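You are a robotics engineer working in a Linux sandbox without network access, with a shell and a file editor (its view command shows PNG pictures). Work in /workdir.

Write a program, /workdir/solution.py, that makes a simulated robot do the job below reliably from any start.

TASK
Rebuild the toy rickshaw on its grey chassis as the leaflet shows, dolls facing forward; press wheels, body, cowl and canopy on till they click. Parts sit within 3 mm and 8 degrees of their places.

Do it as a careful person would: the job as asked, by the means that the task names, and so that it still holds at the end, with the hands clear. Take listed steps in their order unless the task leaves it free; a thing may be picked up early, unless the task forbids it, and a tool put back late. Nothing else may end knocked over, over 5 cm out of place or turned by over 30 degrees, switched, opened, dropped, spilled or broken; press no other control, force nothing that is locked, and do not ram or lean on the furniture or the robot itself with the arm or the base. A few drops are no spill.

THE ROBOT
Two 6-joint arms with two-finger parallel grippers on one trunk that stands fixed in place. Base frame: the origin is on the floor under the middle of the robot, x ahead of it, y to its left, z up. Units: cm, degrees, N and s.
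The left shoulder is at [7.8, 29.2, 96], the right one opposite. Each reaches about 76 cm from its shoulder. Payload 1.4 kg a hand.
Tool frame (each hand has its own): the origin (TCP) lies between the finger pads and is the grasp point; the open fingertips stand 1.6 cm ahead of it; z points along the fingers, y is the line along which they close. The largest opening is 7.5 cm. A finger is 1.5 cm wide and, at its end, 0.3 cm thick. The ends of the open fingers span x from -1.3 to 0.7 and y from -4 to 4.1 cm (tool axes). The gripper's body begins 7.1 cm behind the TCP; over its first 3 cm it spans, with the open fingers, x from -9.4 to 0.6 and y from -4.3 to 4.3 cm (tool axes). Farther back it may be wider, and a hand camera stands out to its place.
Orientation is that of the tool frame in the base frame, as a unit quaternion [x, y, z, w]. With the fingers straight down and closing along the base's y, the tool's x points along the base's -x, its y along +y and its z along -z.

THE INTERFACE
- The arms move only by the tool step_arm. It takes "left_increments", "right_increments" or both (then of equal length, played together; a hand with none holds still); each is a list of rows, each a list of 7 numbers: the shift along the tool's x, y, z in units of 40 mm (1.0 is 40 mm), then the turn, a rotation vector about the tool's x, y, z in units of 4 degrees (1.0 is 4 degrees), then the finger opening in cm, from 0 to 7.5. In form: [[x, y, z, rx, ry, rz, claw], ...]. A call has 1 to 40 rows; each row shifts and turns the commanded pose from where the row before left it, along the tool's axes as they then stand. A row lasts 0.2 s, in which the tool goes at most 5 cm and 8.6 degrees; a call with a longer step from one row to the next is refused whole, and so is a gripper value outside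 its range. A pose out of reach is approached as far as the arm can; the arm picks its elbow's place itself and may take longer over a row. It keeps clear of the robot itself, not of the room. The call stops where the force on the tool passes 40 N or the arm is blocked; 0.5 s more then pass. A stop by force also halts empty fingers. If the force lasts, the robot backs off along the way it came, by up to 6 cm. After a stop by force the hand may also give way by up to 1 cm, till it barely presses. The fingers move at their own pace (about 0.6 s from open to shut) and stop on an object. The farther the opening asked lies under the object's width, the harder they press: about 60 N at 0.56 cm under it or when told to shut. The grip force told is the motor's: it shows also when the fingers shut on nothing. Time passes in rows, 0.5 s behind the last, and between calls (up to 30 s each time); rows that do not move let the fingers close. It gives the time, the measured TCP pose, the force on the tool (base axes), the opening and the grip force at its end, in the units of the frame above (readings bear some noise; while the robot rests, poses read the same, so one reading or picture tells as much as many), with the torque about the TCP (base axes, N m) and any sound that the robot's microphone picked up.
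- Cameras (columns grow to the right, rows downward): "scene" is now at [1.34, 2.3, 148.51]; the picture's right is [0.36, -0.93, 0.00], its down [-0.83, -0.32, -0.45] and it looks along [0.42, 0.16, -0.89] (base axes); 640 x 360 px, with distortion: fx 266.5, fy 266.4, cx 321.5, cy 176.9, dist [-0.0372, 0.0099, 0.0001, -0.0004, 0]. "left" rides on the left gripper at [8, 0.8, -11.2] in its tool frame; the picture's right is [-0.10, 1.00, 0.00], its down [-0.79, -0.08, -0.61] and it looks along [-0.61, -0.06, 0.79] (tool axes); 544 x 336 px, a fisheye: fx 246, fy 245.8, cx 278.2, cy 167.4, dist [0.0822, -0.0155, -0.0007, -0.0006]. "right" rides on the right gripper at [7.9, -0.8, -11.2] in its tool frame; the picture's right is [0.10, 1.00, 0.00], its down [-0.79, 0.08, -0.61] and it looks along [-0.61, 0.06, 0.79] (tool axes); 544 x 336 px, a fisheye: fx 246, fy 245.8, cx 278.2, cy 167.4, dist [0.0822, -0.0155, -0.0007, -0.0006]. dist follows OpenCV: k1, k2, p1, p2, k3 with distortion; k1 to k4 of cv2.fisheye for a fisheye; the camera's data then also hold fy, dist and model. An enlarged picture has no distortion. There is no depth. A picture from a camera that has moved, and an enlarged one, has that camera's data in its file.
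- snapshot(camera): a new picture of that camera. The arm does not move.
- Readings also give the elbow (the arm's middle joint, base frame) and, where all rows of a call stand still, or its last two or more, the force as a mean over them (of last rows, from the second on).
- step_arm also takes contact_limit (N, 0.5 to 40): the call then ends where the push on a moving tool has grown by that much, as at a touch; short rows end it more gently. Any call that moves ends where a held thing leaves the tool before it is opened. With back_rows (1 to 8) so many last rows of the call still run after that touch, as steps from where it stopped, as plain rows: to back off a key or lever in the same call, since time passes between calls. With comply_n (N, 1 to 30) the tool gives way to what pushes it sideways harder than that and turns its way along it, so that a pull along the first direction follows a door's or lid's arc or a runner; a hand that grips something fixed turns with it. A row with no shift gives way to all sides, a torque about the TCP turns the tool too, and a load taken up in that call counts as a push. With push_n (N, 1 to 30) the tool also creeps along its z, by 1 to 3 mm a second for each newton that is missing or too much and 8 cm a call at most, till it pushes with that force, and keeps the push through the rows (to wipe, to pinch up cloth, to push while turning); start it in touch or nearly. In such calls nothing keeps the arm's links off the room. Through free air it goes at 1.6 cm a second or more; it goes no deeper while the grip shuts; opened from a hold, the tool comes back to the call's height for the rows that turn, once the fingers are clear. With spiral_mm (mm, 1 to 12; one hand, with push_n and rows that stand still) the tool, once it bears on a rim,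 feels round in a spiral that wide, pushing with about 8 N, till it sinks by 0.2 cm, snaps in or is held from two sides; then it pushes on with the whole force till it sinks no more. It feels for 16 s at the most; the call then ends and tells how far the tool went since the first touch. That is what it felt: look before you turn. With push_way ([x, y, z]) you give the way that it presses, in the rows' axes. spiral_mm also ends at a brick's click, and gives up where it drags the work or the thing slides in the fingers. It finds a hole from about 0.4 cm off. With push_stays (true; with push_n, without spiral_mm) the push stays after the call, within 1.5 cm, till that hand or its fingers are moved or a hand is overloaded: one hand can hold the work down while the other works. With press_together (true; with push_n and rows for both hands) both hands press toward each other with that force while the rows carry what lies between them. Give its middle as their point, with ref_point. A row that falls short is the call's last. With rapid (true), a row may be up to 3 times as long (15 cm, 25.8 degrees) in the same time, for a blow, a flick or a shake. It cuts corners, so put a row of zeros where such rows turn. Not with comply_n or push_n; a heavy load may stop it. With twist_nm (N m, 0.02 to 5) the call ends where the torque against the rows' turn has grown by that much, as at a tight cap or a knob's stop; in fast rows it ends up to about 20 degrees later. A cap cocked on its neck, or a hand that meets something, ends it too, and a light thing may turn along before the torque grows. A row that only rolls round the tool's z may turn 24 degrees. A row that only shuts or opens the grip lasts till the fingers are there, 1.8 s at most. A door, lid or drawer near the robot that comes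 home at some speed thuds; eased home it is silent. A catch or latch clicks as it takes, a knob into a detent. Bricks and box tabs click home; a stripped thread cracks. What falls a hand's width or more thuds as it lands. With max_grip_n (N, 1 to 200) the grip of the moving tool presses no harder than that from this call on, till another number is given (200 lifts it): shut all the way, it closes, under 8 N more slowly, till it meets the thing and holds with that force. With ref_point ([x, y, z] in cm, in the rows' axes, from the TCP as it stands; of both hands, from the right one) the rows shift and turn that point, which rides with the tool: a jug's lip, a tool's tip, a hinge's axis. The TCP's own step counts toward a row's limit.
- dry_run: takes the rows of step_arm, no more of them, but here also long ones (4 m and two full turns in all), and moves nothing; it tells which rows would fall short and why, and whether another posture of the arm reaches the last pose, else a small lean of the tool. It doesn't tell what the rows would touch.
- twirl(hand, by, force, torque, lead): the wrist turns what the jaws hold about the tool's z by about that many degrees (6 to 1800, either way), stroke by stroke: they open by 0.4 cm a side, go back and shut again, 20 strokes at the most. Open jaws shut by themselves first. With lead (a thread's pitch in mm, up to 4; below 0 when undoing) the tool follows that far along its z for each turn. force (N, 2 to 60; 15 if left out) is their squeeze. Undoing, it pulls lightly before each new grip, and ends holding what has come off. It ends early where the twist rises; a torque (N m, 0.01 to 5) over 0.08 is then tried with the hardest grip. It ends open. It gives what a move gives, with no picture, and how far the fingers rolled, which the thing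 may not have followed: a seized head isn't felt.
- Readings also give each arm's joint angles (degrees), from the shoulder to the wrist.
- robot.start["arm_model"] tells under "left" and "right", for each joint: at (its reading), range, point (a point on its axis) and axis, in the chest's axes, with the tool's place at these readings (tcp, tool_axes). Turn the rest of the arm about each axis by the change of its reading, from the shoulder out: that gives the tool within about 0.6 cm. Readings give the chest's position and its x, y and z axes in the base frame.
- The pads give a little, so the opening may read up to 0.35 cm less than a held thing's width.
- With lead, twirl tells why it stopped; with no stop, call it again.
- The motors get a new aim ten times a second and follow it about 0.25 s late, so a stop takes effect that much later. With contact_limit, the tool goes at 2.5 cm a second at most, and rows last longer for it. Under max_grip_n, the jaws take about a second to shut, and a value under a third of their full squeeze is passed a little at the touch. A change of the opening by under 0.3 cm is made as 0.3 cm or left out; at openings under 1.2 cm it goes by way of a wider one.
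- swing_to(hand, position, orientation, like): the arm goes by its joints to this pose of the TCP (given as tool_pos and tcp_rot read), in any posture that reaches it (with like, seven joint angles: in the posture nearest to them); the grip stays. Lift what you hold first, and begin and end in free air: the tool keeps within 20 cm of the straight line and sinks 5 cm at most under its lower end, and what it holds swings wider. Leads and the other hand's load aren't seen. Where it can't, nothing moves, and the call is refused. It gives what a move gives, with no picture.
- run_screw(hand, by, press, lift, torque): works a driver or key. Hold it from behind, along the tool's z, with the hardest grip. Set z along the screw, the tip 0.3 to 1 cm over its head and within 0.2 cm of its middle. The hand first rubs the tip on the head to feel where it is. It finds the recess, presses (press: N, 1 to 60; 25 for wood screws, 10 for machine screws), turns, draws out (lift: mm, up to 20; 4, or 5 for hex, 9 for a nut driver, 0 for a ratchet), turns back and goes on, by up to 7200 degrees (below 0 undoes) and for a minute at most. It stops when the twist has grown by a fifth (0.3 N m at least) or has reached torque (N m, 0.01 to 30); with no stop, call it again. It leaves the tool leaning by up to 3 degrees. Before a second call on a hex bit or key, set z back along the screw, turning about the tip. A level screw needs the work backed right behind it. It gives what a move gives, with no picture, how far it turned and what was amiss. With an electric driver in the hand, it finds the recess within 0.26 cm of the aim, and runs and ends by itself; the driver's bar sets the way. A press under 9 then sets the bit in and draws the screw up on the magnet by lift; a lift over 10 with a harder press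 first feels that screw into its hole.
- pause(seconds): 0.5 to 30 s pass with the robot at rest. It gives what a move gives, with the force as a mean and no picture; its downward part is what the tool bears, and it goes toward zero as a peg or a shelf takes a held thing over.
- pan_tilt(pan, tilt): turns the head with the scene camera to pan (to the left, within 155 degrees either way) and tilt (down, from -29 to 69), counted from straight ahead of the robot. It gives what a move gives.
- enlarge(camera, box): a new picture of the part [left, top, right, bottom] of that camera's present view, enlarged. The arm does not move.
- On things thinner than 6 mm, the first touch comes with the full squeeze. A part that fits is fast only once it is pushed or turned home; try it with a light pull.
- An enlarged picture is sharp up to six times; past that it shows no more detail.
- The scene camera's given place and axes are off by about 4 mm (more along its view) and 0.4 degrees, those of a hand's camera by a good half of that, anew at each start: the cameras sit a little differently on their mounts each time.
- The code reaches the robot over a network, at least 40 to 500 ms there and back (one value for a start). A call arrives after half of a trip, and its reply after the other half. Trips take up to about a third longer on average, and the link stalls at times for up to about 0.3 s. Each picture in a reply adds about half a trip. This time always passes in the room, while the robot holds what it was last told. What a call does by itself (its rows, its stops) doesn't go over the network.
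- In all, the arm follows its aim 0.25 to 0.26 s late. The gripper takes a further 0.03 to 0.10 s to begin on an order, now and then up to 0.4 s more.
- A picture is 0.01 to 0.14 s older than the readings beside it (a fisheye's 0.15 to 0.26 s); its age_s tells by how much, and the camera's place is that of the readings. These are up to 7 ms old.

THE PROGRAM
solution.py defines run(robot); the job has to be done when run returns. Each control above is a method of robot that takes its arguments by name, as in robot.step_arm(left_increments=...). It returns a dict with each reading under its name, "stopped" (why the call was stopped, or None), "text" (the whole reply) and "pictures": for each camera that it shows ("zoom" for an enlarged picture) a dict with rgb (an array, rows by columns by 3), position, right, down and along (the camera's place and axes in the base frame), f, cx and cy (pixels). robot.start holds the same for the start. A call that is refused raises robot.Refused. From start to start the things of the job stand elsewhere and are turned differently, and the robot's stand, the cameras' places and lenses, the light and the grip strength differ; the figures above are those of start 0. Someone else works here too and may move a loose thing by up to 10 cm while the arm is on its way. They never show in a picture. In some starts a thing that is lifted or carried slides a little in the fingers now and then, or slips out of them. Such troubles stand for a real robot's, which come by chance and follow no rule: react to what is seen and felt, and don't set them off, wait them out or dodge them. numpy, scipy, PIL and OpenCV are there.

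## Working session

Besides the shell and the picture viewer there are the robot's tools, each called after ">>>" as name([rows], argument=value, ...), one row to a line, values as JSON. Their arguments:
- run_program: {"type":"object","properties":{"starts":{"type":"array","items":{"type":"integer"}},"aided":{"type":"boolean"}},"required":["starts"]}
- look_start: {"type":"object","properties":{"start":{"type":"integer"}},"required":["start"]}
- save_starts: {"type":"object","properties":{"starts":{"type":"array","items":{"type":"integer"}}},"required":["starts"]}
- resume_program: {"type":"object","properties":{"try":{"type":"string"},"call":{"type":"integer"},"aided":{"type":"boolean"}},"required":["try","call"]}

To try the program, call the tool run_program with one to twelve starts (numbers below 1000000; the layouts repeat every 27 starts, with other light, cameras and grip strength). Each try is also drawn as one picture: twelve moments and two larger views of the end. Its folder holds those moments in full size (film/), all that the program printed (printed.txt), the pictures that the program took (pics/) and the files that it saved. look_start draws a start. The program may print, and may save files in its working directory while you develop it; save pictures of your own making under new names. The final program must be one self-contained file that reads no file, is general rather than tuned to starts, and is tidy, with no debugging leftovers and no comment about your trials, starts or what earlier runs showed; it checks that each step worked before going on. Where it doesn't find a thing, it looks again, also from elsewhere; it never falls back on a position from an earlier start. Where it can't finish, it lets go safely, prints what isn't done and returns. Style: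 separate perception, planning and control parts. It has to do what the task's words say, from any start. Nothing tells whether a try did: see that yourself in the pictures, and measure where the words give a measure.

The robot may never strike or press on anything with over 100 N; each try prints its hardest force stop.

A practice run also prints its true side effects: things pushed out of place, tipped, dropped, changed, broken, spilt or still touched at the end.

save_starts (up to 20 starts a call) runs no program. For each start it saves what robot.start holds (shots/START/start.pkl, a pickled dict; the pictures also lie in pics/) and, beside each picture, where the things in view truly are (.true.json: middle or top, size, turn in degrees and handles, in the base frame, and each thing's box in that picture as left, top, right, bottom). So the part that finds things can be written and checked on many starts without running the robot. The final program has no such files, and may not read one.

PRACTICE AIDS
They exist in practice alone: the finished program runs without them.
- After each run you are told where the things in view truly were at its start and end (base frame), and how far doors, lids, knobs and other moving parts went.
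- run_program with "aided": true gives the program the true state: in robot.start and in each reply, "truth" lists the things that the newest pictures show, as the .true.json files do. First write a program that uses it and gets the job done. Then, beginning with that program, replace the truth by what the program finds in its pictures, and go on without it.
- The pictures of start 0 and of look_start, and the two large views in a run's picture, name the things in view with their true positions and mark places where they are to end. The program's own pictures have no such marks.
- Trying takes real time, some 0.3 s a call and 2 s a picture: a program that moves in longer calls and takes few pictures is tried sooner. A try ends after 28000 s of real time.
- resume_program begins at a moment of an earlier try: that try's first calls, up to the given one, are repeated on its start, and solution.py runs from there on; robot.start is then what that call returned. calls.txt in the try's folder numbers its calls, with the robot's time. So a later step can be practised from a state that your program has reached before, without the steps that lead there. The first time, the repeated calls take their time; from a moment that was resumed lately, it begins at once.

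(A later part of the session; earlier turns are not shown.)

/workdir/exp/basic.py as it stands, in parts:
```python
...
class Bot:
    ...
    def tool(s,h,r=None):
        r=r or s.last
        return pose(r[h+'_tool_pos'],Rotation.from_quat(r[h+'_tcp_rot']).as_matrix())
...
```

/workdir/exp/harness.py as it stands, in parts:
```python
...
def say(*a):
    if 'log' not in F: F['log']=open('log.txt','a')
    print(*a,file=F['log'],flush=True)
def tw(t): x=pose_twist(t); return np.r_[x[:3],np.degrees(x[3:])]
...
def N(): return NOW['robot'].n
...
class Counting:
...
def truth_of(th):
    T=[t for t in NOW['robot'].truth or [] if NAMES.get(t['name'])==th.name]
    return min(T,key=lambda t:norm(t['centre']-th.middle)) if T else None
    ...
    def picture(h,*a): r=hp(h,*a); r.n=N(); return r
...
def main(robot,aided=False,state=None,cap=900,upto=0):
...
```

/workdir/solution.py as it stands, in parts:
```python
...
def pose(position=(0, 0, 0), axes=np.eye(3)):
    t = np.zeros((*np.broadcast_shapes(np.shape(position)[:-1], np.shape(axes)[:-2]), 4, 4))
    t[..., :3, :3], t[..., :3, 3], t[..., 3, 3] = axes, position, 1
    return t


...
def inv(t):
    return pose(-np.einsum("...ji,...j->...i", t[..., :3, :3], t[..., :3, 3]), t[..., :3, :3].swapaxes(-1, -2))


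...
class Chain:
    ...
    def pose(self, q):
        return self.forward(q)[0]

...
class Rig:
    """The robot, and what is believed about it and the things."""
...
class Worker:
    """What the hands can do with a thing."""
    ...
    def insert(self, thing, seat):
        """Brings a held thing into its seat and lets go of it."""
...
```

View /tmp/a.png

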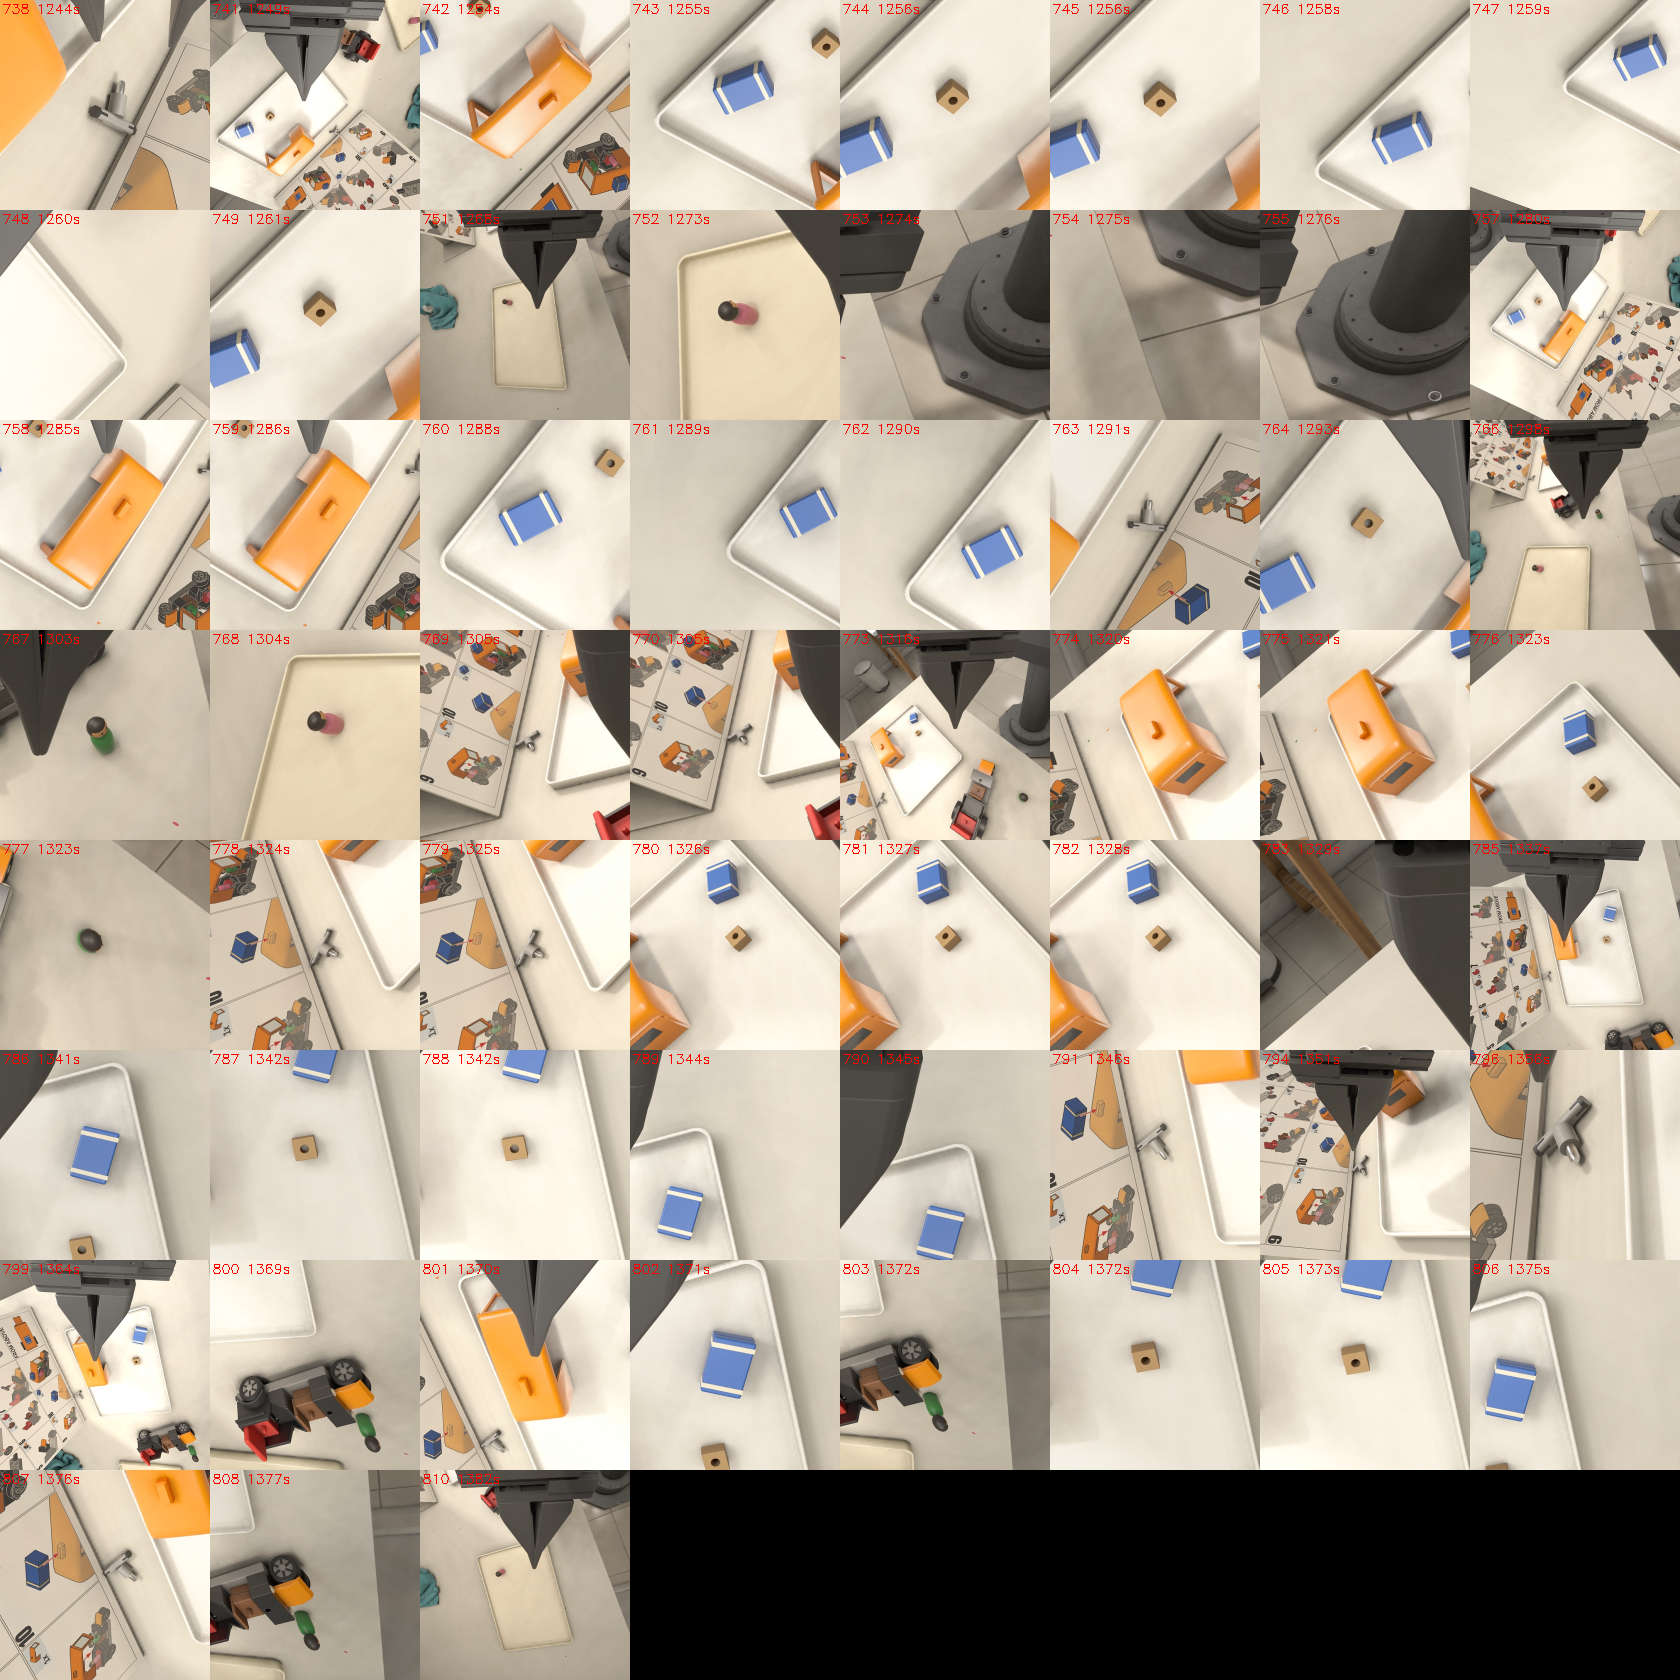

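```bash
cd /workdir && sed -n 715,738p runs/078_start318/calls.txt | tr '\n' ';'; python exp/pc.py 078_318 4 420 720-738
```

```text
715 1201.8 s step_arm;716 1206.5 s step_arm;717 1206.8 s enlarge;718 1209.3 s step_arm;719 1210.4 s step_arm;720 1211.5 s step_arm;721 1212.5 s step_arm;722 1213.8 s step_arm;723 1215.8 s step_arm;724 1216.1 s enlarge;725 1223.4 s step_arm;726 1223.7 s enlarge;727 1225.8 s step_arm;728 1226.2 s enlarge;729 1228.4 s step_arm;730 1230.0 s step_arm;731 1231.5 s step_arm;732 1232.9 s step_arm;733 1234.3 s step_arm;734 1235.5 s step_arm;735 1236.8 s step_arm;736 1239.0 s step_arm;737 1243.5 s step_arm;738 1243.8 s enlarge;4 408 408
```

View /tmp/a.png

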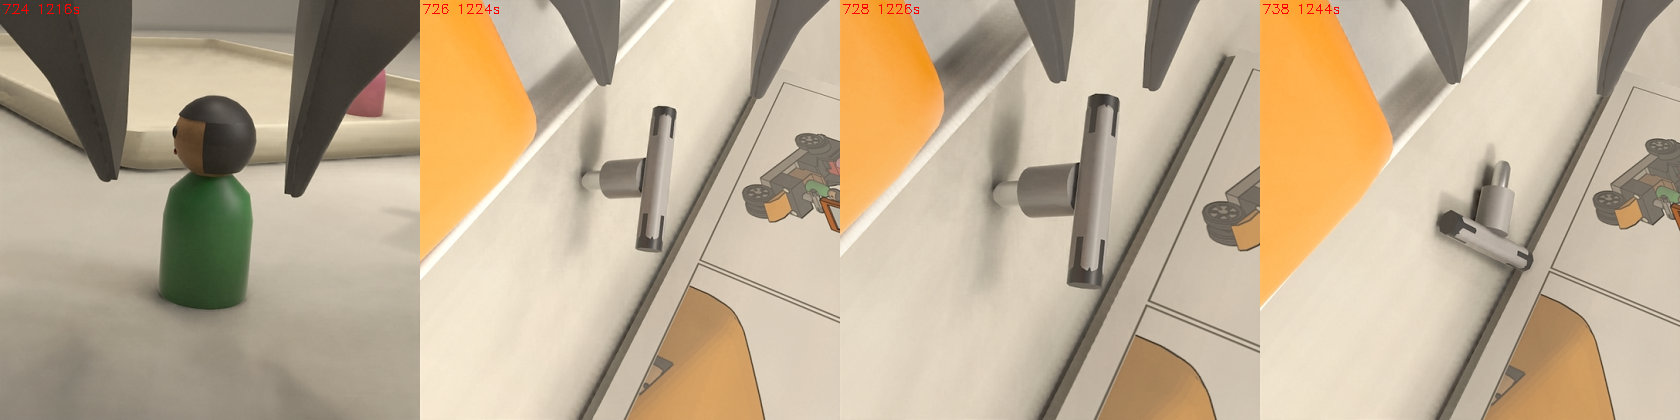

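```bash
cd /workdir && cat > /tmp/x79.py <<'EOF'
import sys; sys.path.insert(0,'/workdir/exp')
import harness
from harness import *
def run(robot):
    ci=Worker.close_in; dr=Rig.drive
    def drive(rig,*a,**k):
        r=dr(rig,*a,**k)
        if 'spy' in NOW:
            th,st=NOW['spy']; st.hand.picture(th.middle,3.5); t=truth_of(th)
            say('X',N(),tw(inv(th.pose@st.grasp)@st.hand.tool.pose)[:3],st.hand.width,t and (t['centre'],t['yaw'],t['tilt']))
        return r
    def close_in(s,th,st):
        if th.name=='handlebar': NOW['spy']=th,st
        try: return ci(s,th,st)
        finally:
            if NOW.pop('spy',None): NOW['cap']=min(NOW['cap'],N()+%MORE%)
    Rig.drive=drive; Worker.close_in=close_in
    harness.main(robot,state='/workdir/runs/%STATE%.pkl',cap=1500)
EOF
sed 's|%MORE%|4|; s|%STATE%|077_start75/state_670|' /tmp/x79.py > solution.py
```

```text
(no output)
```

>>> resume_program(try="077_start75", call=670, aided=true)

```text
start 75: the program ran to its end; ended at 1109 s after 45 calls; force stops 0; side effects: auto bar is still touched; picture: runs/079_start75/film.png
truly, at the start (base frame, cm): rickshaw chassis middle [52.5, 20.8, 75.0], turned -176.0 degrees; rear bench middle [68.6, 42.5, 76.4], turned -95.0 degrees; passenger doll middle [67.9, 34.6, 76.4], turned -95.0 degrees; driver seat middle [57.7, -0.3, 76.0], turned -90.0 degrees; driver doll middle [66.8, -8.2, 76.4], turned 97.0 degrees; toy suitcase middle [55.4, -20.7, 75.2], turned -117.0 degrees; rickshaw wheel middle [59.7, 54.9, 74.9], turned -95.0 degrees; rickshaw wheel middle [59.1, 48.0, 74.9], turned -95.0 degrees; rickshaw wheel middle [58.4, 41.0, 74.9], turned -95.0 degrees; rickshaw wheel middle [57.8, 34.0, 74.9], turned -95.0 degrees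; rear body middle [69.5, 52.1, 76.0], turned -95.0 degrees; front cowl middle [67.9, -1.7, 75.7], turned -90.0 degrees; rickshaw canopy middle [67.9, -17.2, 77.6], turned -90.0 degrees
truly, at the end (base frame, cm): rickshaw chassis middle [50.5, 11.5, 76.0], turned -119.0 degrees; rear bench middle [53.3, 16.5, 79.1], turned -119.0 degrees; passenger doll middle [67.9, 34.6, 76.4], turned -95.0 degrees; driver seat middle [50.0, 10.7, 77.8], turned -119.0 degrees; driver doll middle [46.5, -2.0, 76.0], turned 58.0 degrees; handlebar middle [45.4, -9.9, 79.7], turned 100.0 degrees; toy suitcase middle [55.4, -20.7, 75.2], turned -117.0 degrees; rickshaw wheel middle [46.2, 5.9, 75.7], turned -119.0 degrees; rickshaw wheel middle [47.9, 4.9, 75.7], turned 61.0 degrees; rickshaw wheel middle [50.2, 17.2, 75.7], turned 61.0 degrees; rickshaw wheel middle [55.5, 14.2, 75.7], turned -119.0 degrees; rear body middle [52.6, 15.2, 77.8], turned -119.0 degrees; front cowl middle [47.8, 6.8, 77.6], turned -120.0 degrees; rickshaw canopy middle [68.2, -17.7, 77.6], turned -90.0 degrees; white parts tray middle [62.9, -11.5, 74.8], turned -90.0 degrees; cream parts tray middle [64.5, 43.9, 74.7], turned -95.0 degrees
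```

```bash
cd /workdir && cp /tmp/built_078.py solution.py; grep -v "^CHECK" runs/079_start75/log.txt | tr -s ' ' | cut -c1-170 | tail -22; python exp/pc.py 079_75 5 335 692-716
```

```text
 see 690 r handlebar ag 0.98 ext 11 sur 1.8 [-0.26 0.26 -0.23 0.22 0.22 0.16]
X 692 [ 0.01 -0.14 -2.06] 1.36 ([76.4, -6.0, 75.3], -145.0, 0)
 see 693 r handlebar ag 0.98 ext 11 sur 0.4 [-0.02 0.01 -0.01 0.08 0. 0.04]
 PAUSE 695
X 696 [-0.11 -0.04 -0.04] 1.36 ([76.4, -6.0, 75.3], -145.0, 0)
 PAUSE 698
X 699 [-0.12 0.03 0.11] 1.36 ([76.4, -6.0, 75.3], -145.0, 0)
 PAUSE 701
X 702 [0.04 0.17 0.04] 1.36 ([76.4, -6.0, 75.3], -145.0, 0)
 PAUSE 704
X 705 [ 0.11 -0.18 -0.01] 1.36 ([76.4, -6.0, 75.3], -145.0, 0)
 PAUSE 707
X 708 [-0.07 0.18 0.02] 1.36 ([76.4, -6.0, 75.3], -145.0, 0)
 PAUSE 710
X 711 [-0.07 0.09 -0.01] 0.7 ([76.2, -6.1, 75.4], -146.0, 5)
 grip 711 right 0 -> 0.7 50.1 [1.9 2.2 1.1]
 PAUSE 713
 see 714 r handlebar MISSED ag 0.51 0.53 0.61 ext 10 sur 1.1 [-0. -0. 0. 0. -0. -0.]
 MOVED 714 handlebar False [ 10.69 31.13 2.73 -39.92 8.82 150.27] sea [-0.3 -0. -0. ] y0 ben y0
 let_down 714 handlebar
PRINT 715 ENOUGH
END 715 1109.0 27
9 16 16
```

View /tmp/a.png

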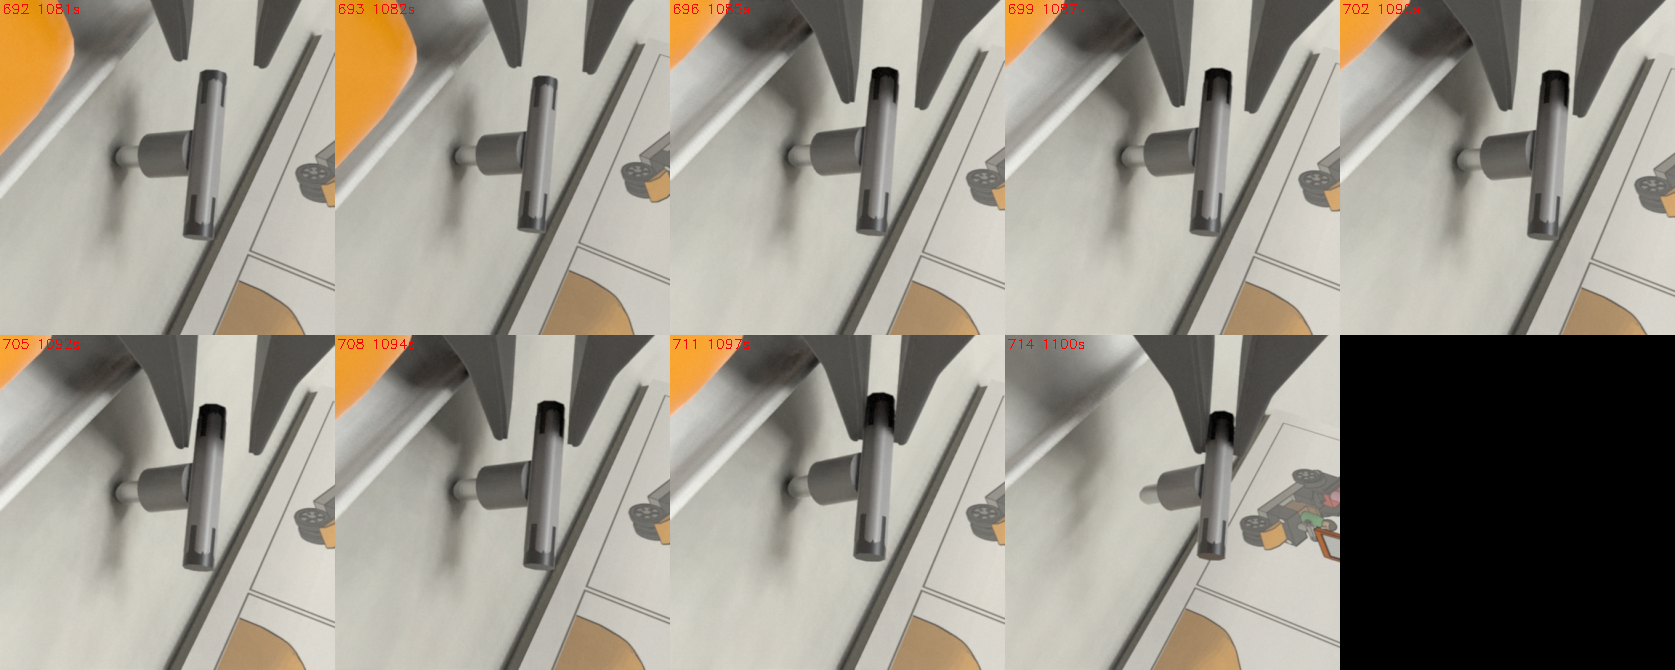

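```bash
cd /workdir && cmp solution.py /tmp/built_078.py && echo same && wc solution.py && ls src && grep -n "0.62\|0.47" src/parts.py
```

```text
same
  3587  23224 197636 solution.py
__pycache__
belief.py
eyes.py
geo.py
job.py
kin.py
parts.py
plan.py
rig.py
scout.py
shapes.py
spot.py
steps.py
stray.py
vision.py
86:    [*(((x, 0, 1.5), "y", 3.4, 0.5 + 5 * abs(x)) for x in (-0.15, 0, 0.15)), ((0, 0, 1.5), "x", 0.62, 1.5),
88:     *(((0, y, 1.5), "z", 0.62, abs(y)) for y in (-1.5, -1.15, 1.15, 1.5)),
89:     *(((0, y, 1.51), (x, 0, 1), 0.74, 15) for y in (-1.35, 1.35) for x in (-0.62, -0.47, 0.47, 0.62))], alike=2)
```

```bash
cd /workdir && cat src/parts.py && cat /tmp/p2.py && cat /tmp/p7.py
```

```text
import functools
from shapes import *


def peg(x, y, low, top, colour):
    return lathe([(0.29, low), (0.29, top - 0.15), (0.18, top)], colour, (x, y, 0), sides=12)


def stub(x, inner, outer):
    return lathe([(0.25, inner), (0.25, outer - 0.12), (0.16, outer)], "steel", (x, 0, 0.7), "y", 12, 0.3)


def bevelled(x, y, z, colour, bevel=0.15):
    """A key that narrows at its top."""
    return Solid([*box(x, y, (z[0], z[1] - bevel), colour).points,
                  *box((x[0] + bevel, x[1] - bevel), y - bevel, z, colour).points], colour)


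def arch(x, z, inner, outer, y, colour):
    angles = np.radians(np.linspace(25, 155, 7))
    return [slab([(x + r * np.cos(a), z + r * np.sin(a)) for a in pair for r in (inner, outer)], y, colour)
            for pair in zip(angles, angles[1:])]


def dome(radius, low, colour, at, axis="z", rings=7, sides=20, trust=1.0):
    """The part of a ball that lies more than `low` beyond its middle."""
    angles = np.linspace(np.arcsin(low / radius), 1.53, rings)
    return lathe(zip(radius * np.cos(angles), radius * np.sin(angles)), colour, at, axis, sides, trust)


HEAD = (0, 0, 3.235)


def doll(colour):
    return Shape([lathe([(0.86, 0), (0.89, 0.3), (0.89, 1.8), (0.67, 2.3), (0.3, 2.55)], colour, sides=24),
                  dome(0.825, -0.8, "skin", HEAD, rings=12), dome(0.85, 0.41, "hair", HEAD, rings=5),
                  dome(0.845, -0.16, "hair", HEAD, "x").moved(turn("z", 180)),
                  *mirrored(dome(0.107, -0.09, "hair", (0.72, 0.28, 3.3), "x", 4, 6, 0.5))],
                 across(1.2, 1.78, 0) + across(0.5, 1.78, 10) + across(HEAD[2], 1.66, 12), round_=True)


def across(height, width, cost):
    """Pinches from all sides of something round."""
    return [((0, 0, height), (np.cos(a), np.sin(a), 0), width, cost) for a in np.radians(range(0, 180, 30))]


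STUDS = [bevelled((8.5, 9.27), 0.84, (1.2, 1.93), "grey"),
         *mirrored(*(peg(x, 1.3, 1.2, 2, "grey") for x in (3.52, 12.01)))]
CHASSIS = Shape([
    box((0, 12.9), 2.5, (0, 1.2), "grey", 0.03), box((12.9, 15.5), 0.365, (0.02, 1.2), "black"),
    box((-0.28, 0), 2.38, (0.28, 0.81), "black"), *mirrored(stub(2.82, 2.5, 3.3), stub(14.73, 0.365, 1.19)), *STUDS],
    [((x, 0, 0.6), "y", 5.0, abs(x - 7.5) / 4) for x in (1.0, 4.8, 6.0, 7.2, 8.6, 10.2, 11.6)],
    flip=(shift(z=1.2) @ turn("x", 180), Shape(STUDS)))
WHEEL = Shape([lathe([(1.55, 0), (1.7, 0.22), (1.7, 0.87), (1.55, 1.02)], "black", sides=32),
               lathe([(1.1, 0.9), (1.1, 1.025)], "hub", sides=24, trust=0.5),
               lathe([(0.3, -0.005), (0.3, 0.1)], "hole", sides=12, trust=0.7)],
              across(0.55, 3.4, 0), alike=0, round_=True)
BODY = Shape([
    box(3.5, 2.5, (0, 0.9), "black"), box((-3.5, -3.14), 2.5, (0.9, 3.2), "black"),
    box((3.15, 3.5), 2.5, (0.9, 2.4), "black"), box((-3.76, -3.5), 2.76, (2.45, 2.7), "black"),
    box((-0.09, 0.21), 0.8, (0.9, 1.5), "black"), box((-3.53, -3.5), 1.02, (1.04, 1.79), "yellow"),
    *mirrored(slab([(-3.5, 0.9), (-3.5, 3.2), (0.81, 3.2), (1.41, 2.0), (1.41, 0.9)], (2.14, 2.5), "black"),
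              slab([(1.41, 0.9), (1.41, 1.37), (3.15, 2.4), (3.5, 2.4), (3.5, 0.9)], (2.14, 2.5), "black"),
              box((-3.5, 0.6), (2.5, 2.76), (2.45, 2.7), "black"),
              *arch(-0.7, -0.485, 2.02, 2.24, (2.5, 3.71), "black"),
              box((-3.56, -3.5), (1.4, 2.25), (1.15, 2.0), "red"))],
    [((-0.3, 0, 2.57), "y", 5.52, 0), ((2.7, 0, 0.9), "y", 5.0, 2), ((3.325, 0, 1.8), "x", 0.35, 3),
     *(((-3.2, y, 1.6), "z", 3.2, 4) for y in (-1.9, 1.9)), *(((3.325, y, 2.1), "x", 0.35, 7) for y in (-1.1, 1.1))])
COWL = Shape([
    box((-1.5, 0.9), 2.5, (0, 2.68), "black"), lathe([(0.29, 2.66), (0.29, 2.685)], "hole", (-0.9, 0, 0), sides=12),
    *mirrored(lathe([(0.425, 0.9), (0.34, 1.03), (0.13, 1.09)], "lamp", (0, 2.01, 1.975), "x", 12)),
    slab([(0.9, 1.48), (0.9, 1.77), (2.53, 1.87), (3.72, 1.57), (4.19, 1.18)], 1.59, "orange")],
    [((-0.2, 0, 1.6), "y", 5.0, 0), ((-0.3, 0, 2.3), "x", 2.4, 2),
     *(((-0.3, y, 1.34), "z", 2.68, 2) for y in (-1.7, 0, 1.7)),
     *(((-0.3, y, 2.3), "x", 2.4, 6) for y in (-1.2, 1.2)), *(((-0.2, y, 2), "x", 2.59, 6) for y in (-2, 2))])
SEAT = Shape([box(1.2, 1.49, (0, 1.99), "brown", 0.08), box((-1.49, -1.11), 1.49, (0.92, 3.2), "brown", 0.12),
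              peg(0, 0, 1.99, 2.79, "brown")],
             [((-0.1, 0, 1.4), "y", 2.98, 0), ((-0.15, 0, 1.5), "x", 2.69, 1), ((-1.3, 0, 2.7), "x", 0.38, 3)])
BENCH = Shape([box((-1.83, 1.06), 2.05, (0, 1.3), "red", 0.16), box((-1.83, -1.12), 2.05, (1.27, 4.03), "red", 0.22),
               peg(0, 0, 1.3, 2.09, "red")],
              [((-1.475, 0, 3.2), "y", 4.1, 0), ((-0.4, 0, 0.65), "y", 4.1, 0.5), ((-1.475, 0, 3.2), "x", 0.71, 0.5),
               ((0, 1.3, 0.65), "z", 1.3, 2), ((0, -1.3, 0.65), "z", 1.3, 2)])
HANDLEBAR = Shape(
    [lathe([(0.15, -0.9), (0.245, -0.77), (0.245, 0)], "steel", sides=12, trust=0.5),
     lathe([(0.495, 0), (0.495, 1.21)], "lead"), lathe([(0.317, -1.8), (0.317, 1.8)], "lead", (0, 0, 1.51), "y")],
    [*(((x, 0, 1.5), "y", 3.4, 0.5 + 5 * abs(x)) for x in (-0.15, 0, 0.15)), ((0, 0, 1.5), "x", 0.62, 1.5),
     ((0, 0, 0.65), "x", 0.98, 0), ((0, 0, 0.55), "y", 0.98, 1.5), ((0, 0, 0.45), "z", 2.7, 3),
     *(((0, y, 1.5), "z", 0.62, abs(y)) for y in (-1.5, -1.15, 1.15, 1.5)),
     *(((0, y, 1.51), (x, 0, 1), 0.74, 15) for y in (-1.35, 1.35) for x in (-0.62, -0.47, 0.47, 0.62))], alike=2)
DRIVER, PASSENGER = doll("green"), doll("pink")
QUARTER = np.radians(np.linspace(0, 90, 6))


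def roof_rib(x, low, top):
    return [(x, side * y, z) for side in (-1, 1)
            for y, z in [(2.85, low), *zip(1.98 + 0.87 * np.cos(QUARTER), top - 0.69 + 0.69 * np.sin(QUARTER))]]


def screen_frame(low, top, y):
    return slab([(6.63 - 0.095 * z - back, z) for z in (low, top) for back in (0, 0.54)], y, "orange")


CANOPY = Shape([
    Solid([*(p for a in QUARTER for p in roof_rib(-5.05 - 1.59 * np.cos(a), 4, 4.42 + 1.19 * np.sin(a))),
           *roof_rib(-2.55, 4, 5.61)], "orange"),
    Solid([*roof_rib(-2.55, 4.86, 5.61), *roof_rib(4.9, 4.86, 5.61), *roof_rib(6.17, 4.75, 5.42)], "orange"),
    box((-6.64, -6.35), 2.6, (0, 4), "orange"), box((-6.66, -6.64), 1.4, (2.17, 3.57), "lead"),
    slab([(6.35 - 0.107 * z - back, z) for z in (0.67, 4.52) for back in (0, 0.05)], 2.13, "clear", trust=0),
    screen_frame(0, 0.67, 2.13), screen_frame(4.52, 5, 2.13), bevelled((-2.65, -0.85), 0.4, (5.61, 6.4), "orange"),
    *mirrored(box((-6.64, -2.55), (2.6, 2.85), (0, 4), "orange"), screen_frame(0, 5, (2.13, 2.5)))],
    [((-1.0, 0, 4.85), "y", 5.65, 1.5), ((-3.2, 0, 4.0), "y", 5.65, 0), ((2.5, 0, 4.85), "y", 5.65, 3.6),
     ((-1.75, 0, 6.0), "x", 1.8, 2.5), ((-1.75, 0, 6.0), "y", 0.8, 2.5),
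     *(((-4.3, y, 2.8), "z", 5.61, 3) for y in (-1.7, 1.7))])
SUITCASE = Shape([box(1.9, 1.3, (0, 1.59), "blue", 0.1), box((1.24, 1.58), 1.315, (0.06, 1.62), "strap"),
                  box((-1.58, -1.24), 1.315, (0.06, 1.62), "strap")],
                 [*(((0, 0, z), axis, width, cost) for axis, width in (("y", 2.6), ("x", 3.8))
                    for z, cost in ((0.85, 0), (1.38, 4))),
                  ((0, 0, 0.795), "z", 1.59, 1)], alike=2)
BLOCK = Shape([box(0.9, 0.9, (0, 1.2), "wood")], alike=4)
PAGE = shift(z=0.2) @ turn("y", 30)
LEAFLET = Shape([slab([(0, 0), (19.3, 0), (15.1, 26.5), (0, 0.2)], 21, "paper")], spacing=1.0, lines=drawn(
    -1, *(apply(PAGE, [(0, -20, z), (0, 20, z)]) for z in (-0.16, 0.72, 9.56, 18.32, 27.12)),
    *(apply(PAGE, [(0, y, 1), (0, y, 27)]) for y in (-20.24, -10.16, 0, 10.16, 20.24))),
    prints=[(colour, apply(PAGE, [(0, y, z) for y, z in spots])) for colour, spots in (
        ("blue", [(5.1, 5.4), (-3.9, 7.9), (-13.3, 4.5), (1.1, 8.6)]),
        ("orange", [(15.6, 6.4), (-5.8, 6.8), (-1.9, 6), (-7.6, 3), (-11.3, 4.5), (-16, 4.5), (-19, 4.6),
                    (14.7, 13.7)]),
        ("black", [(16.3, 14.3), (-13.5, 23.3), (-2.5, 3.6), (8.7, 20.2), (3.8, 23.4), (-8.8, 21.8)]))])
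TRAY_FLOOR = 0.4
TRAY = Shape([
    box(15.4, 10.9, (0, TRAY_FLOOR), "clear", trust=0), *mirrored(box(15.5, (10.6, 11), (0, 1.55), "table")),
    box((15.1, 15.5), 11, (0, 1.55), "table"), box((-15.5, -15.1), 11, (0, 1.55), "table")],
    alike=2, spacing=1.0, lines=drawn(1, *([(-14, y, 1.5), (14, y, 1.5)] for y in (-10.8, 10.8)),
                                      *([(x, -9.5, 1.5), (x, 9.5, 1.5)] for x in (-15.3, 15.3))))

BASE_PLATE = Shape([box((-20, 18), 38, (78, 86.5), "black", trust=0)])
UNSEEN = Shape([box((20, 120), 100, (0, 12), "black", trust=0), box((52, 120), 100, (0, 30), "black", trust=0),
                *mirrored(box((0, 120), (58, 100), (0, 80), "black", trust=0))])
WALL = Shape([box((0, 60), 150, (0, 80), "black", trust=0)])
MAST = Shape([box((-12, 0), 4, (86, 150), "black", trust=0)])

FINGER_SECTIONS = [  # z; then x and the inner and outer y of the front edge; then those of the back edge
    (1.52, 0.5, 0, 0.05, -0.25, 0.05, 0.1), (1.3, 0.65, 0, 0.25, -0.54, 0, 0.27), (0, 0.68, 0, 0.44, -1.7, 0, 0.49),
    (-1.5, 0.66, 0, 0.73, -3.06, 0.08, 0.76), (-3, 0.67, 0.16, 1.34, -4.39, 0.17, 1.41),
    (-4.5, 0.66, 0.21, 1.97, -6.18, 0.32, 1.66), (-6.2, 0.66, 0.43, 2.58, -9.14, 0.3, 1.5)]


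@functools.lru_cache(maxsize=64)
def gripper(width):
    """The hand at an opening, in the tool frame."""
    rings = [[(xf, width / 2 + a, z), (xf, width / 2 + b, z), (xb, width / 2 + c, z), (xb, width / 2 + d, z)]
             for z, xf, a, b, xb, c, d in FINGER_SECTIONS]
    pieces = [Solid(a + b, "finger", trust=float(a[0][2] > -2)) for a, b in zip(rings, rings[1:])]
    return Shape([*mirrored(*pieces), box((-9.4, 0.7), 5.5, (-10, -6.2), "finger", trust=0)], spacing=0.3)
import sys; sys.argv=['x']; sys.path.insert(0,'/workdir/exp')
from fake import *
robot,job=fake_job(21)
for n in 'cowl','handlebar','driver','canopy':
    print(n); why(job,job.parts[n])
import sys; sys.path.insert(0,'/workdir/exp')
from fake import *
o=Room.opening; L=[]
def opening(s,tool,width):
    new=o(s,tool,width); old=min(7.5, width + np.clip(SPARE + 2 * s.gaps(tool, width + SPARE, table=False) - 0.4, TIGHT, SPARE))
    if abs(new-old)>.06: print(f'   w {width:.2f} old +{old-width:.2f} new +{new-width:.2f}',job.log[-1])
    return new
Room.opening=opening
for n in map(int,sys.argv[1:]):
    robot,job=fake_job(n,False); job.choose_site()
    try:
        for w in WHEELS_AT: job.mount_wheel(w)
        job.station()
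        for m in MOUNTS: job.mount(m)
        job.finish()
    except Trouble as e: print('TROUBLE',e)
    print(n,' '.join(job.log).replace('chassis','ch').replace('tL:wheel','W'),flush=True)
```

```bash
cd /workdir && ls shots | tr '\n' ' ' && echo && cat exp/fake.py && cat /tmp/off.py && cat /tmp/x79.py && ls runs | tail -15
```

```text
0 1 10 11 12 13 14 15 16 17 18 19 2 20 21 22 23 24 25 26 3 4 5 6 7 8 9 
"""kinematic stand-in for the robot: rows are followed exactly, no pictures"""
import sys,pickle,json,time
sys.path.insert(0,'/workdir/src'); sys.path.insert(0,'/workdir/exp')
from job import *
from scipy.spatial import Delaunay
np.set_printoptions(precision=2,suppress=True,linewidth=200)
NAMES={'rickshaw chassis':'chassis','rear bench':'bench','passenger doll':'passenger','driver seat':'seat','driver doll':'driver','handlebar':'handlebar','toy suitcase':'suitcase',
 'rickshaw wheel':'wheel','rear body':'body','front cowl':'cowl','rickshaw canopy':'canopy','white parts tray':'white','cream parts tray':'cream'}
def true_pose(t,shape):
    T=shift(*t['centre'])@turn('z',t['yaw'])
    if t['tilt']>60: T=T@turn('y',90)
    return T@shift(*-shape.middle)
def layout(s):
    T={}
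    for c in ('left','right','scene'):
        for t in json.load(open(f'/workdir/shots/{s}/pics/000_{c}.true.json'))['things']: T[(t['name'],tuple(t['centre']))]=t
    T=list(T.values()); names=[t['name'] for t in T]; Z=list(layout(0)) if s else T
    def rel(a,b):
        A,B=[[t for t in Z if t['name']==n][0] for n in (a,b)]; mine=[t for t in T if t['name']==b][0]
        c=apply(shift(*mine['centre'])@turn('z',mine['yaw']-B['yaw']),np.array(A['centre'])-B['centre']); T.append(dict(A,centre=c,yaw=A['yaw']+mine['yaw']-B['yaw']))
    if 'cream parts tray' not in names: rel('cream parts tray','rear body')
    if 'white parts tray' not in names: rel('white parts tray','front cowl')
    if names.count('rickshaw wheel')<4:
        T=[t for t in T if t['name']!='rickshaw wheel']; B=[t for t in Z if t['name']=='rear body'][0]; mine=[t for t in T if t['name']=='rear body'][0]
        for A in Z:
            if A['name']=='rickshaw wheel': T.append(dict(A,centre=apply(shift(*mine['centre'])@turn('z',mine['yaw']-B['yaw']),np.array(A['centre'])-B['centre'])))
    if 'handlebar' not in names: rel('handlebar','front cowl')
    return T
def inform(job,truth,cm=(.15,.15,.05),deg=(.3,.3,2),strip=12):
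    rig=job.rig; wheels=list(job.wheels); trays=[]; rig.fences=[]
    for t in truth:
        n=NAMES.get(t['name'])
        if n is None: continue
        th=wheels.pop() if n=='wheel' else job.parts[n] if n in job.parts else Thing(rig,n,TRAY)
        if th.shape is TRAY: trays.append(th)
        th.place(rig.table,inv(rig.table.pose)@true_pose(t,th.shape),spread(cm,deg)); th.found=True
        if n=='white': white=th
    back=max(23.8,*[apply(inv(white.pose),p.middle)[1]+9.65+2 for p in job.parts.values() if p.found and abs(apply(inv(white.pose),p.middle)[0])<18])
    L=Thing(rig,'leaflet',LEAFLET); L.place(rig.table,shift(z=-white.local[2,3])@white.local@shift(0,back,0)@turn('z',90),spread(0,0)); L.found=True
    for t in truth:
        if 'leaflet' in t['name']: L.place(rig.table,shift(*t['centre'][:2],0)@turn('z',t['yaw']+90),spread(0,0))
    rig.belief.tell(None,rig.table,shift(0,0,74),.02,1)
    g=GROUND
    c=np.vstack([apply(t.pose,[(a*20,b,0) for a in(-1,1) for b in(-11-strip,15)])[:,:2] for t in trays]); E=ConvexHull(c).equations
    rig.ground=np.minimum(-(g@E[:,:2].T+E[:,2]).max(-1),g[...,0]-16)
class Fake:
    def __init__(s,n):
        s.start=pickle.load(open(f'/workdir/shots/{n}/start.pkl','rb')); s.r=dict(s.start); s.Refused=KeyError; s.ch={k:Chain(s.start,k) for k in('left','right')}; s.clock=0; s.n=0; s.pics=0
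        s.T={k:s.ch[k].pose(np.array(s.r[k+'_joint angles'])[JOINTS]) for k in s.ch}; s.want=0; s.push=0
    def pause(s,**a): return s.r
    def step_arm(s,**a):
        s.n+=1; s.r['heard']=None
        for k in s.ch:
            rows=a.get(k+'_increments')
            if rows:
                for r in rows:
                    assert norm(np.array(r[:3]))*4<5 and norm(np.array(r[3:6]))*4<8.6 and 0<=r[6]<=7.5
                    s.T[k]=s.T[k]@pose(np.array(r[:3])*4,rot(np.radians(r[3:6])*4))
                    l=s.ch[k].leeway(s.ch[k].inverse(s.T[k]))
                    if l<-1: print('  !! leeway',k,round(l,1),s.ch[k].inverse(s.T[k]))
                h=[h for h in s.rig.hands if h.side==k][0]
                s.r[k+'_width']=r[6] if r[6]>0 else s.r[k+'_width'] if h.load else s.want-.09
                dt=.2*len(rows)+.6
            q=np.zeros(7); q[JOINTS]=s.ch[k].inverse(s.T[k])
            s.r.update({k+'_tool_pos':s.T[k][:3,3],k+'_tcp_rot':Rotation.from_matrix(s.T[k][:3,:3]).as_quat(),k+'_joint angles':q,k+'_contact_force':[0,0,0]})
        s.clock+=dt; s.r['stopped']=None; s.r['text']=''; return s.r
def fake_job(n,verbose=True,truth=None):
    robot=Fake(n); job=Job(robot); robot.rig=job.rig; del job.rig.things[-4:]; inform(job,truth or layout(n)); W=job.worker; job.log=[]
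    def measure(hand,things,*a,**k): robot.pics+=1; return [True]*len(things)
    job.eyes.measure=measure; job.eyes.take_in=job.eyes.verify=lambda *a:True; Hand.picture=lambda *a:None; job.scout.face=lambda *a:None
    ci=W.close_in
    def close_in(thing,step): robot.want=step.width; ci(thing,step)
    W.close_in=close_in
    def push_home(h,g,seat,*a):
        h.move(seat.pose@g); job.rig.clicks+=seat.clicks; return True
    ls=W.look_at_seat
    def look_at_seat(h,th,seat):
        if not th.holder: th.local=seat.local
        return ls(h,th,seat)
    W.look_at_seat=look_at_seat
    vw=W.view
    def view(*a,**k):
        r=vw(*a,**k); job.log+=['NOVIEW']*(not r); return r
    W.view=view
    W.push_home=push_home
    for k in('take','put','hand_over'):
        def f(thing,step,k=k,g=getattr(W,k)):
            job.log.append(f'{k[0]}{step.hand.side[0].upper()}:{thing.name}')
            if verbose: print('  ',k,thing.name,step.hand.side,'w',step.width,'at',apply(step.grasp,(0,0,1)),'z',step.grasp[:3,2],'x',step.grasp[:3,0],'' if step.place is None else step.place[:3,3])
            return g(thing,step)
        setattr(W,k,f)
    return robot,job
def why(job,th):
    rig=job.rig; G=grasps_of(th.shape); G=G._replace(pose=th.free_spin()@G.pose)
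    for h in rig.hands:
        c=visit_costs(h,th.shape,G,th.pose[None])[0]; ok=np.flatnonzero(np.isfinite(c)); print(' ',h.side,'reachable',len(ok),'of',len(c))
        if not len(ok): continue
        tools=th.pose@G.pose[ok]; sp=arm_spheres(h,tools,h.solve(tools)[0],G.width[ok]+SPARE)
        gaps={o.name:o.shape.gap(o.pose,sp) for o in rig.things if o.found and o is not th}; m=np.min(list(gaps.values()),0)
        for i in np.argsort(-m)[:6]: print('    w',G.width[ok[i]],'z',tools[i,:3,2],'x',tools[i,:3,0],f'c {c[ok[i]]+G.cost[ok[i]]:.1f}',{k:round(float(v[i]),2) for k,v in gaps.items() if v[i]<.7})
if __name__=='__main__':
    for n in map(int,sys.argv[2:]):
        t0=time.time(); robot,job=fake_job(n,sys.argv[1]=='v'); job.choose_site(); err=''
        try:
            for w in WHEELS_AT: job.mount_wheel(w)
            job.station()
            for m in MOUNTS: job.mount(m)
            job.finish()
        except Trouble as e: err='TROUBLE '+str(e)
        print(n,job.rig.site[:2,3],round(heading(job.chassis.pose[:3,0])),f'mem {__import__("resource").getrusage(0).ru_maxrss//1000} cpu {time.time()-t0:.0f} sim {robot.clock:.0f} calls {robot.n} pics {robot.pics}',' '.join(job.log),err,flush=True)
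import sys; sys.path.insert(0,'/workdir/exp')
from harness import *
class Dummy:
    start=None; Refused=Exception
def load(r,n): return restore(Dummy(),f"/workdir/runs/{r.replace('_','_start')}/state_{n}.pkl")
import sys; sys.path.insert(0,'/workdir/exp')
import harness
from harness import *
def run(robot):
    ci=Worker.close_in; dr=Rig.drive
    def drive(rig,*a,**k):
        r=dr(rig,*a,**k)
        if 'spy' in NOW:
            th,st=NOW['spy']; st.hand.picture(th.middle,3.5); t=truth_of(th)
            say('X',N(),tw(inv(th.pose@st.grasp)@st.hand.tool.pose)[:3],st.hand.width,t and (t['centre'],t['yaw'],t['tilt']))
        return r
    def close_in(s,th,st):
        if th.name=='handlebar': NOW['spy']=th,st
        try: return ci(s,th,st)
        finally:
            if NOW.pop('spy',None): NOW['cap']=min(NOW['cap'],N()+%MORE%)
    Rig.drive=drive; Worker.close_in=close_in
    harness.main(robot,state='/workdir/runs/%STATE%.pkl',cap=1500)
074_start17
075_start22
075_start23
075_start24
075_start25
075_start26
077_start21
077_start48
077_start75
078_start300
078_start303
078_start306
078_start309
078_start318
079_start75
```

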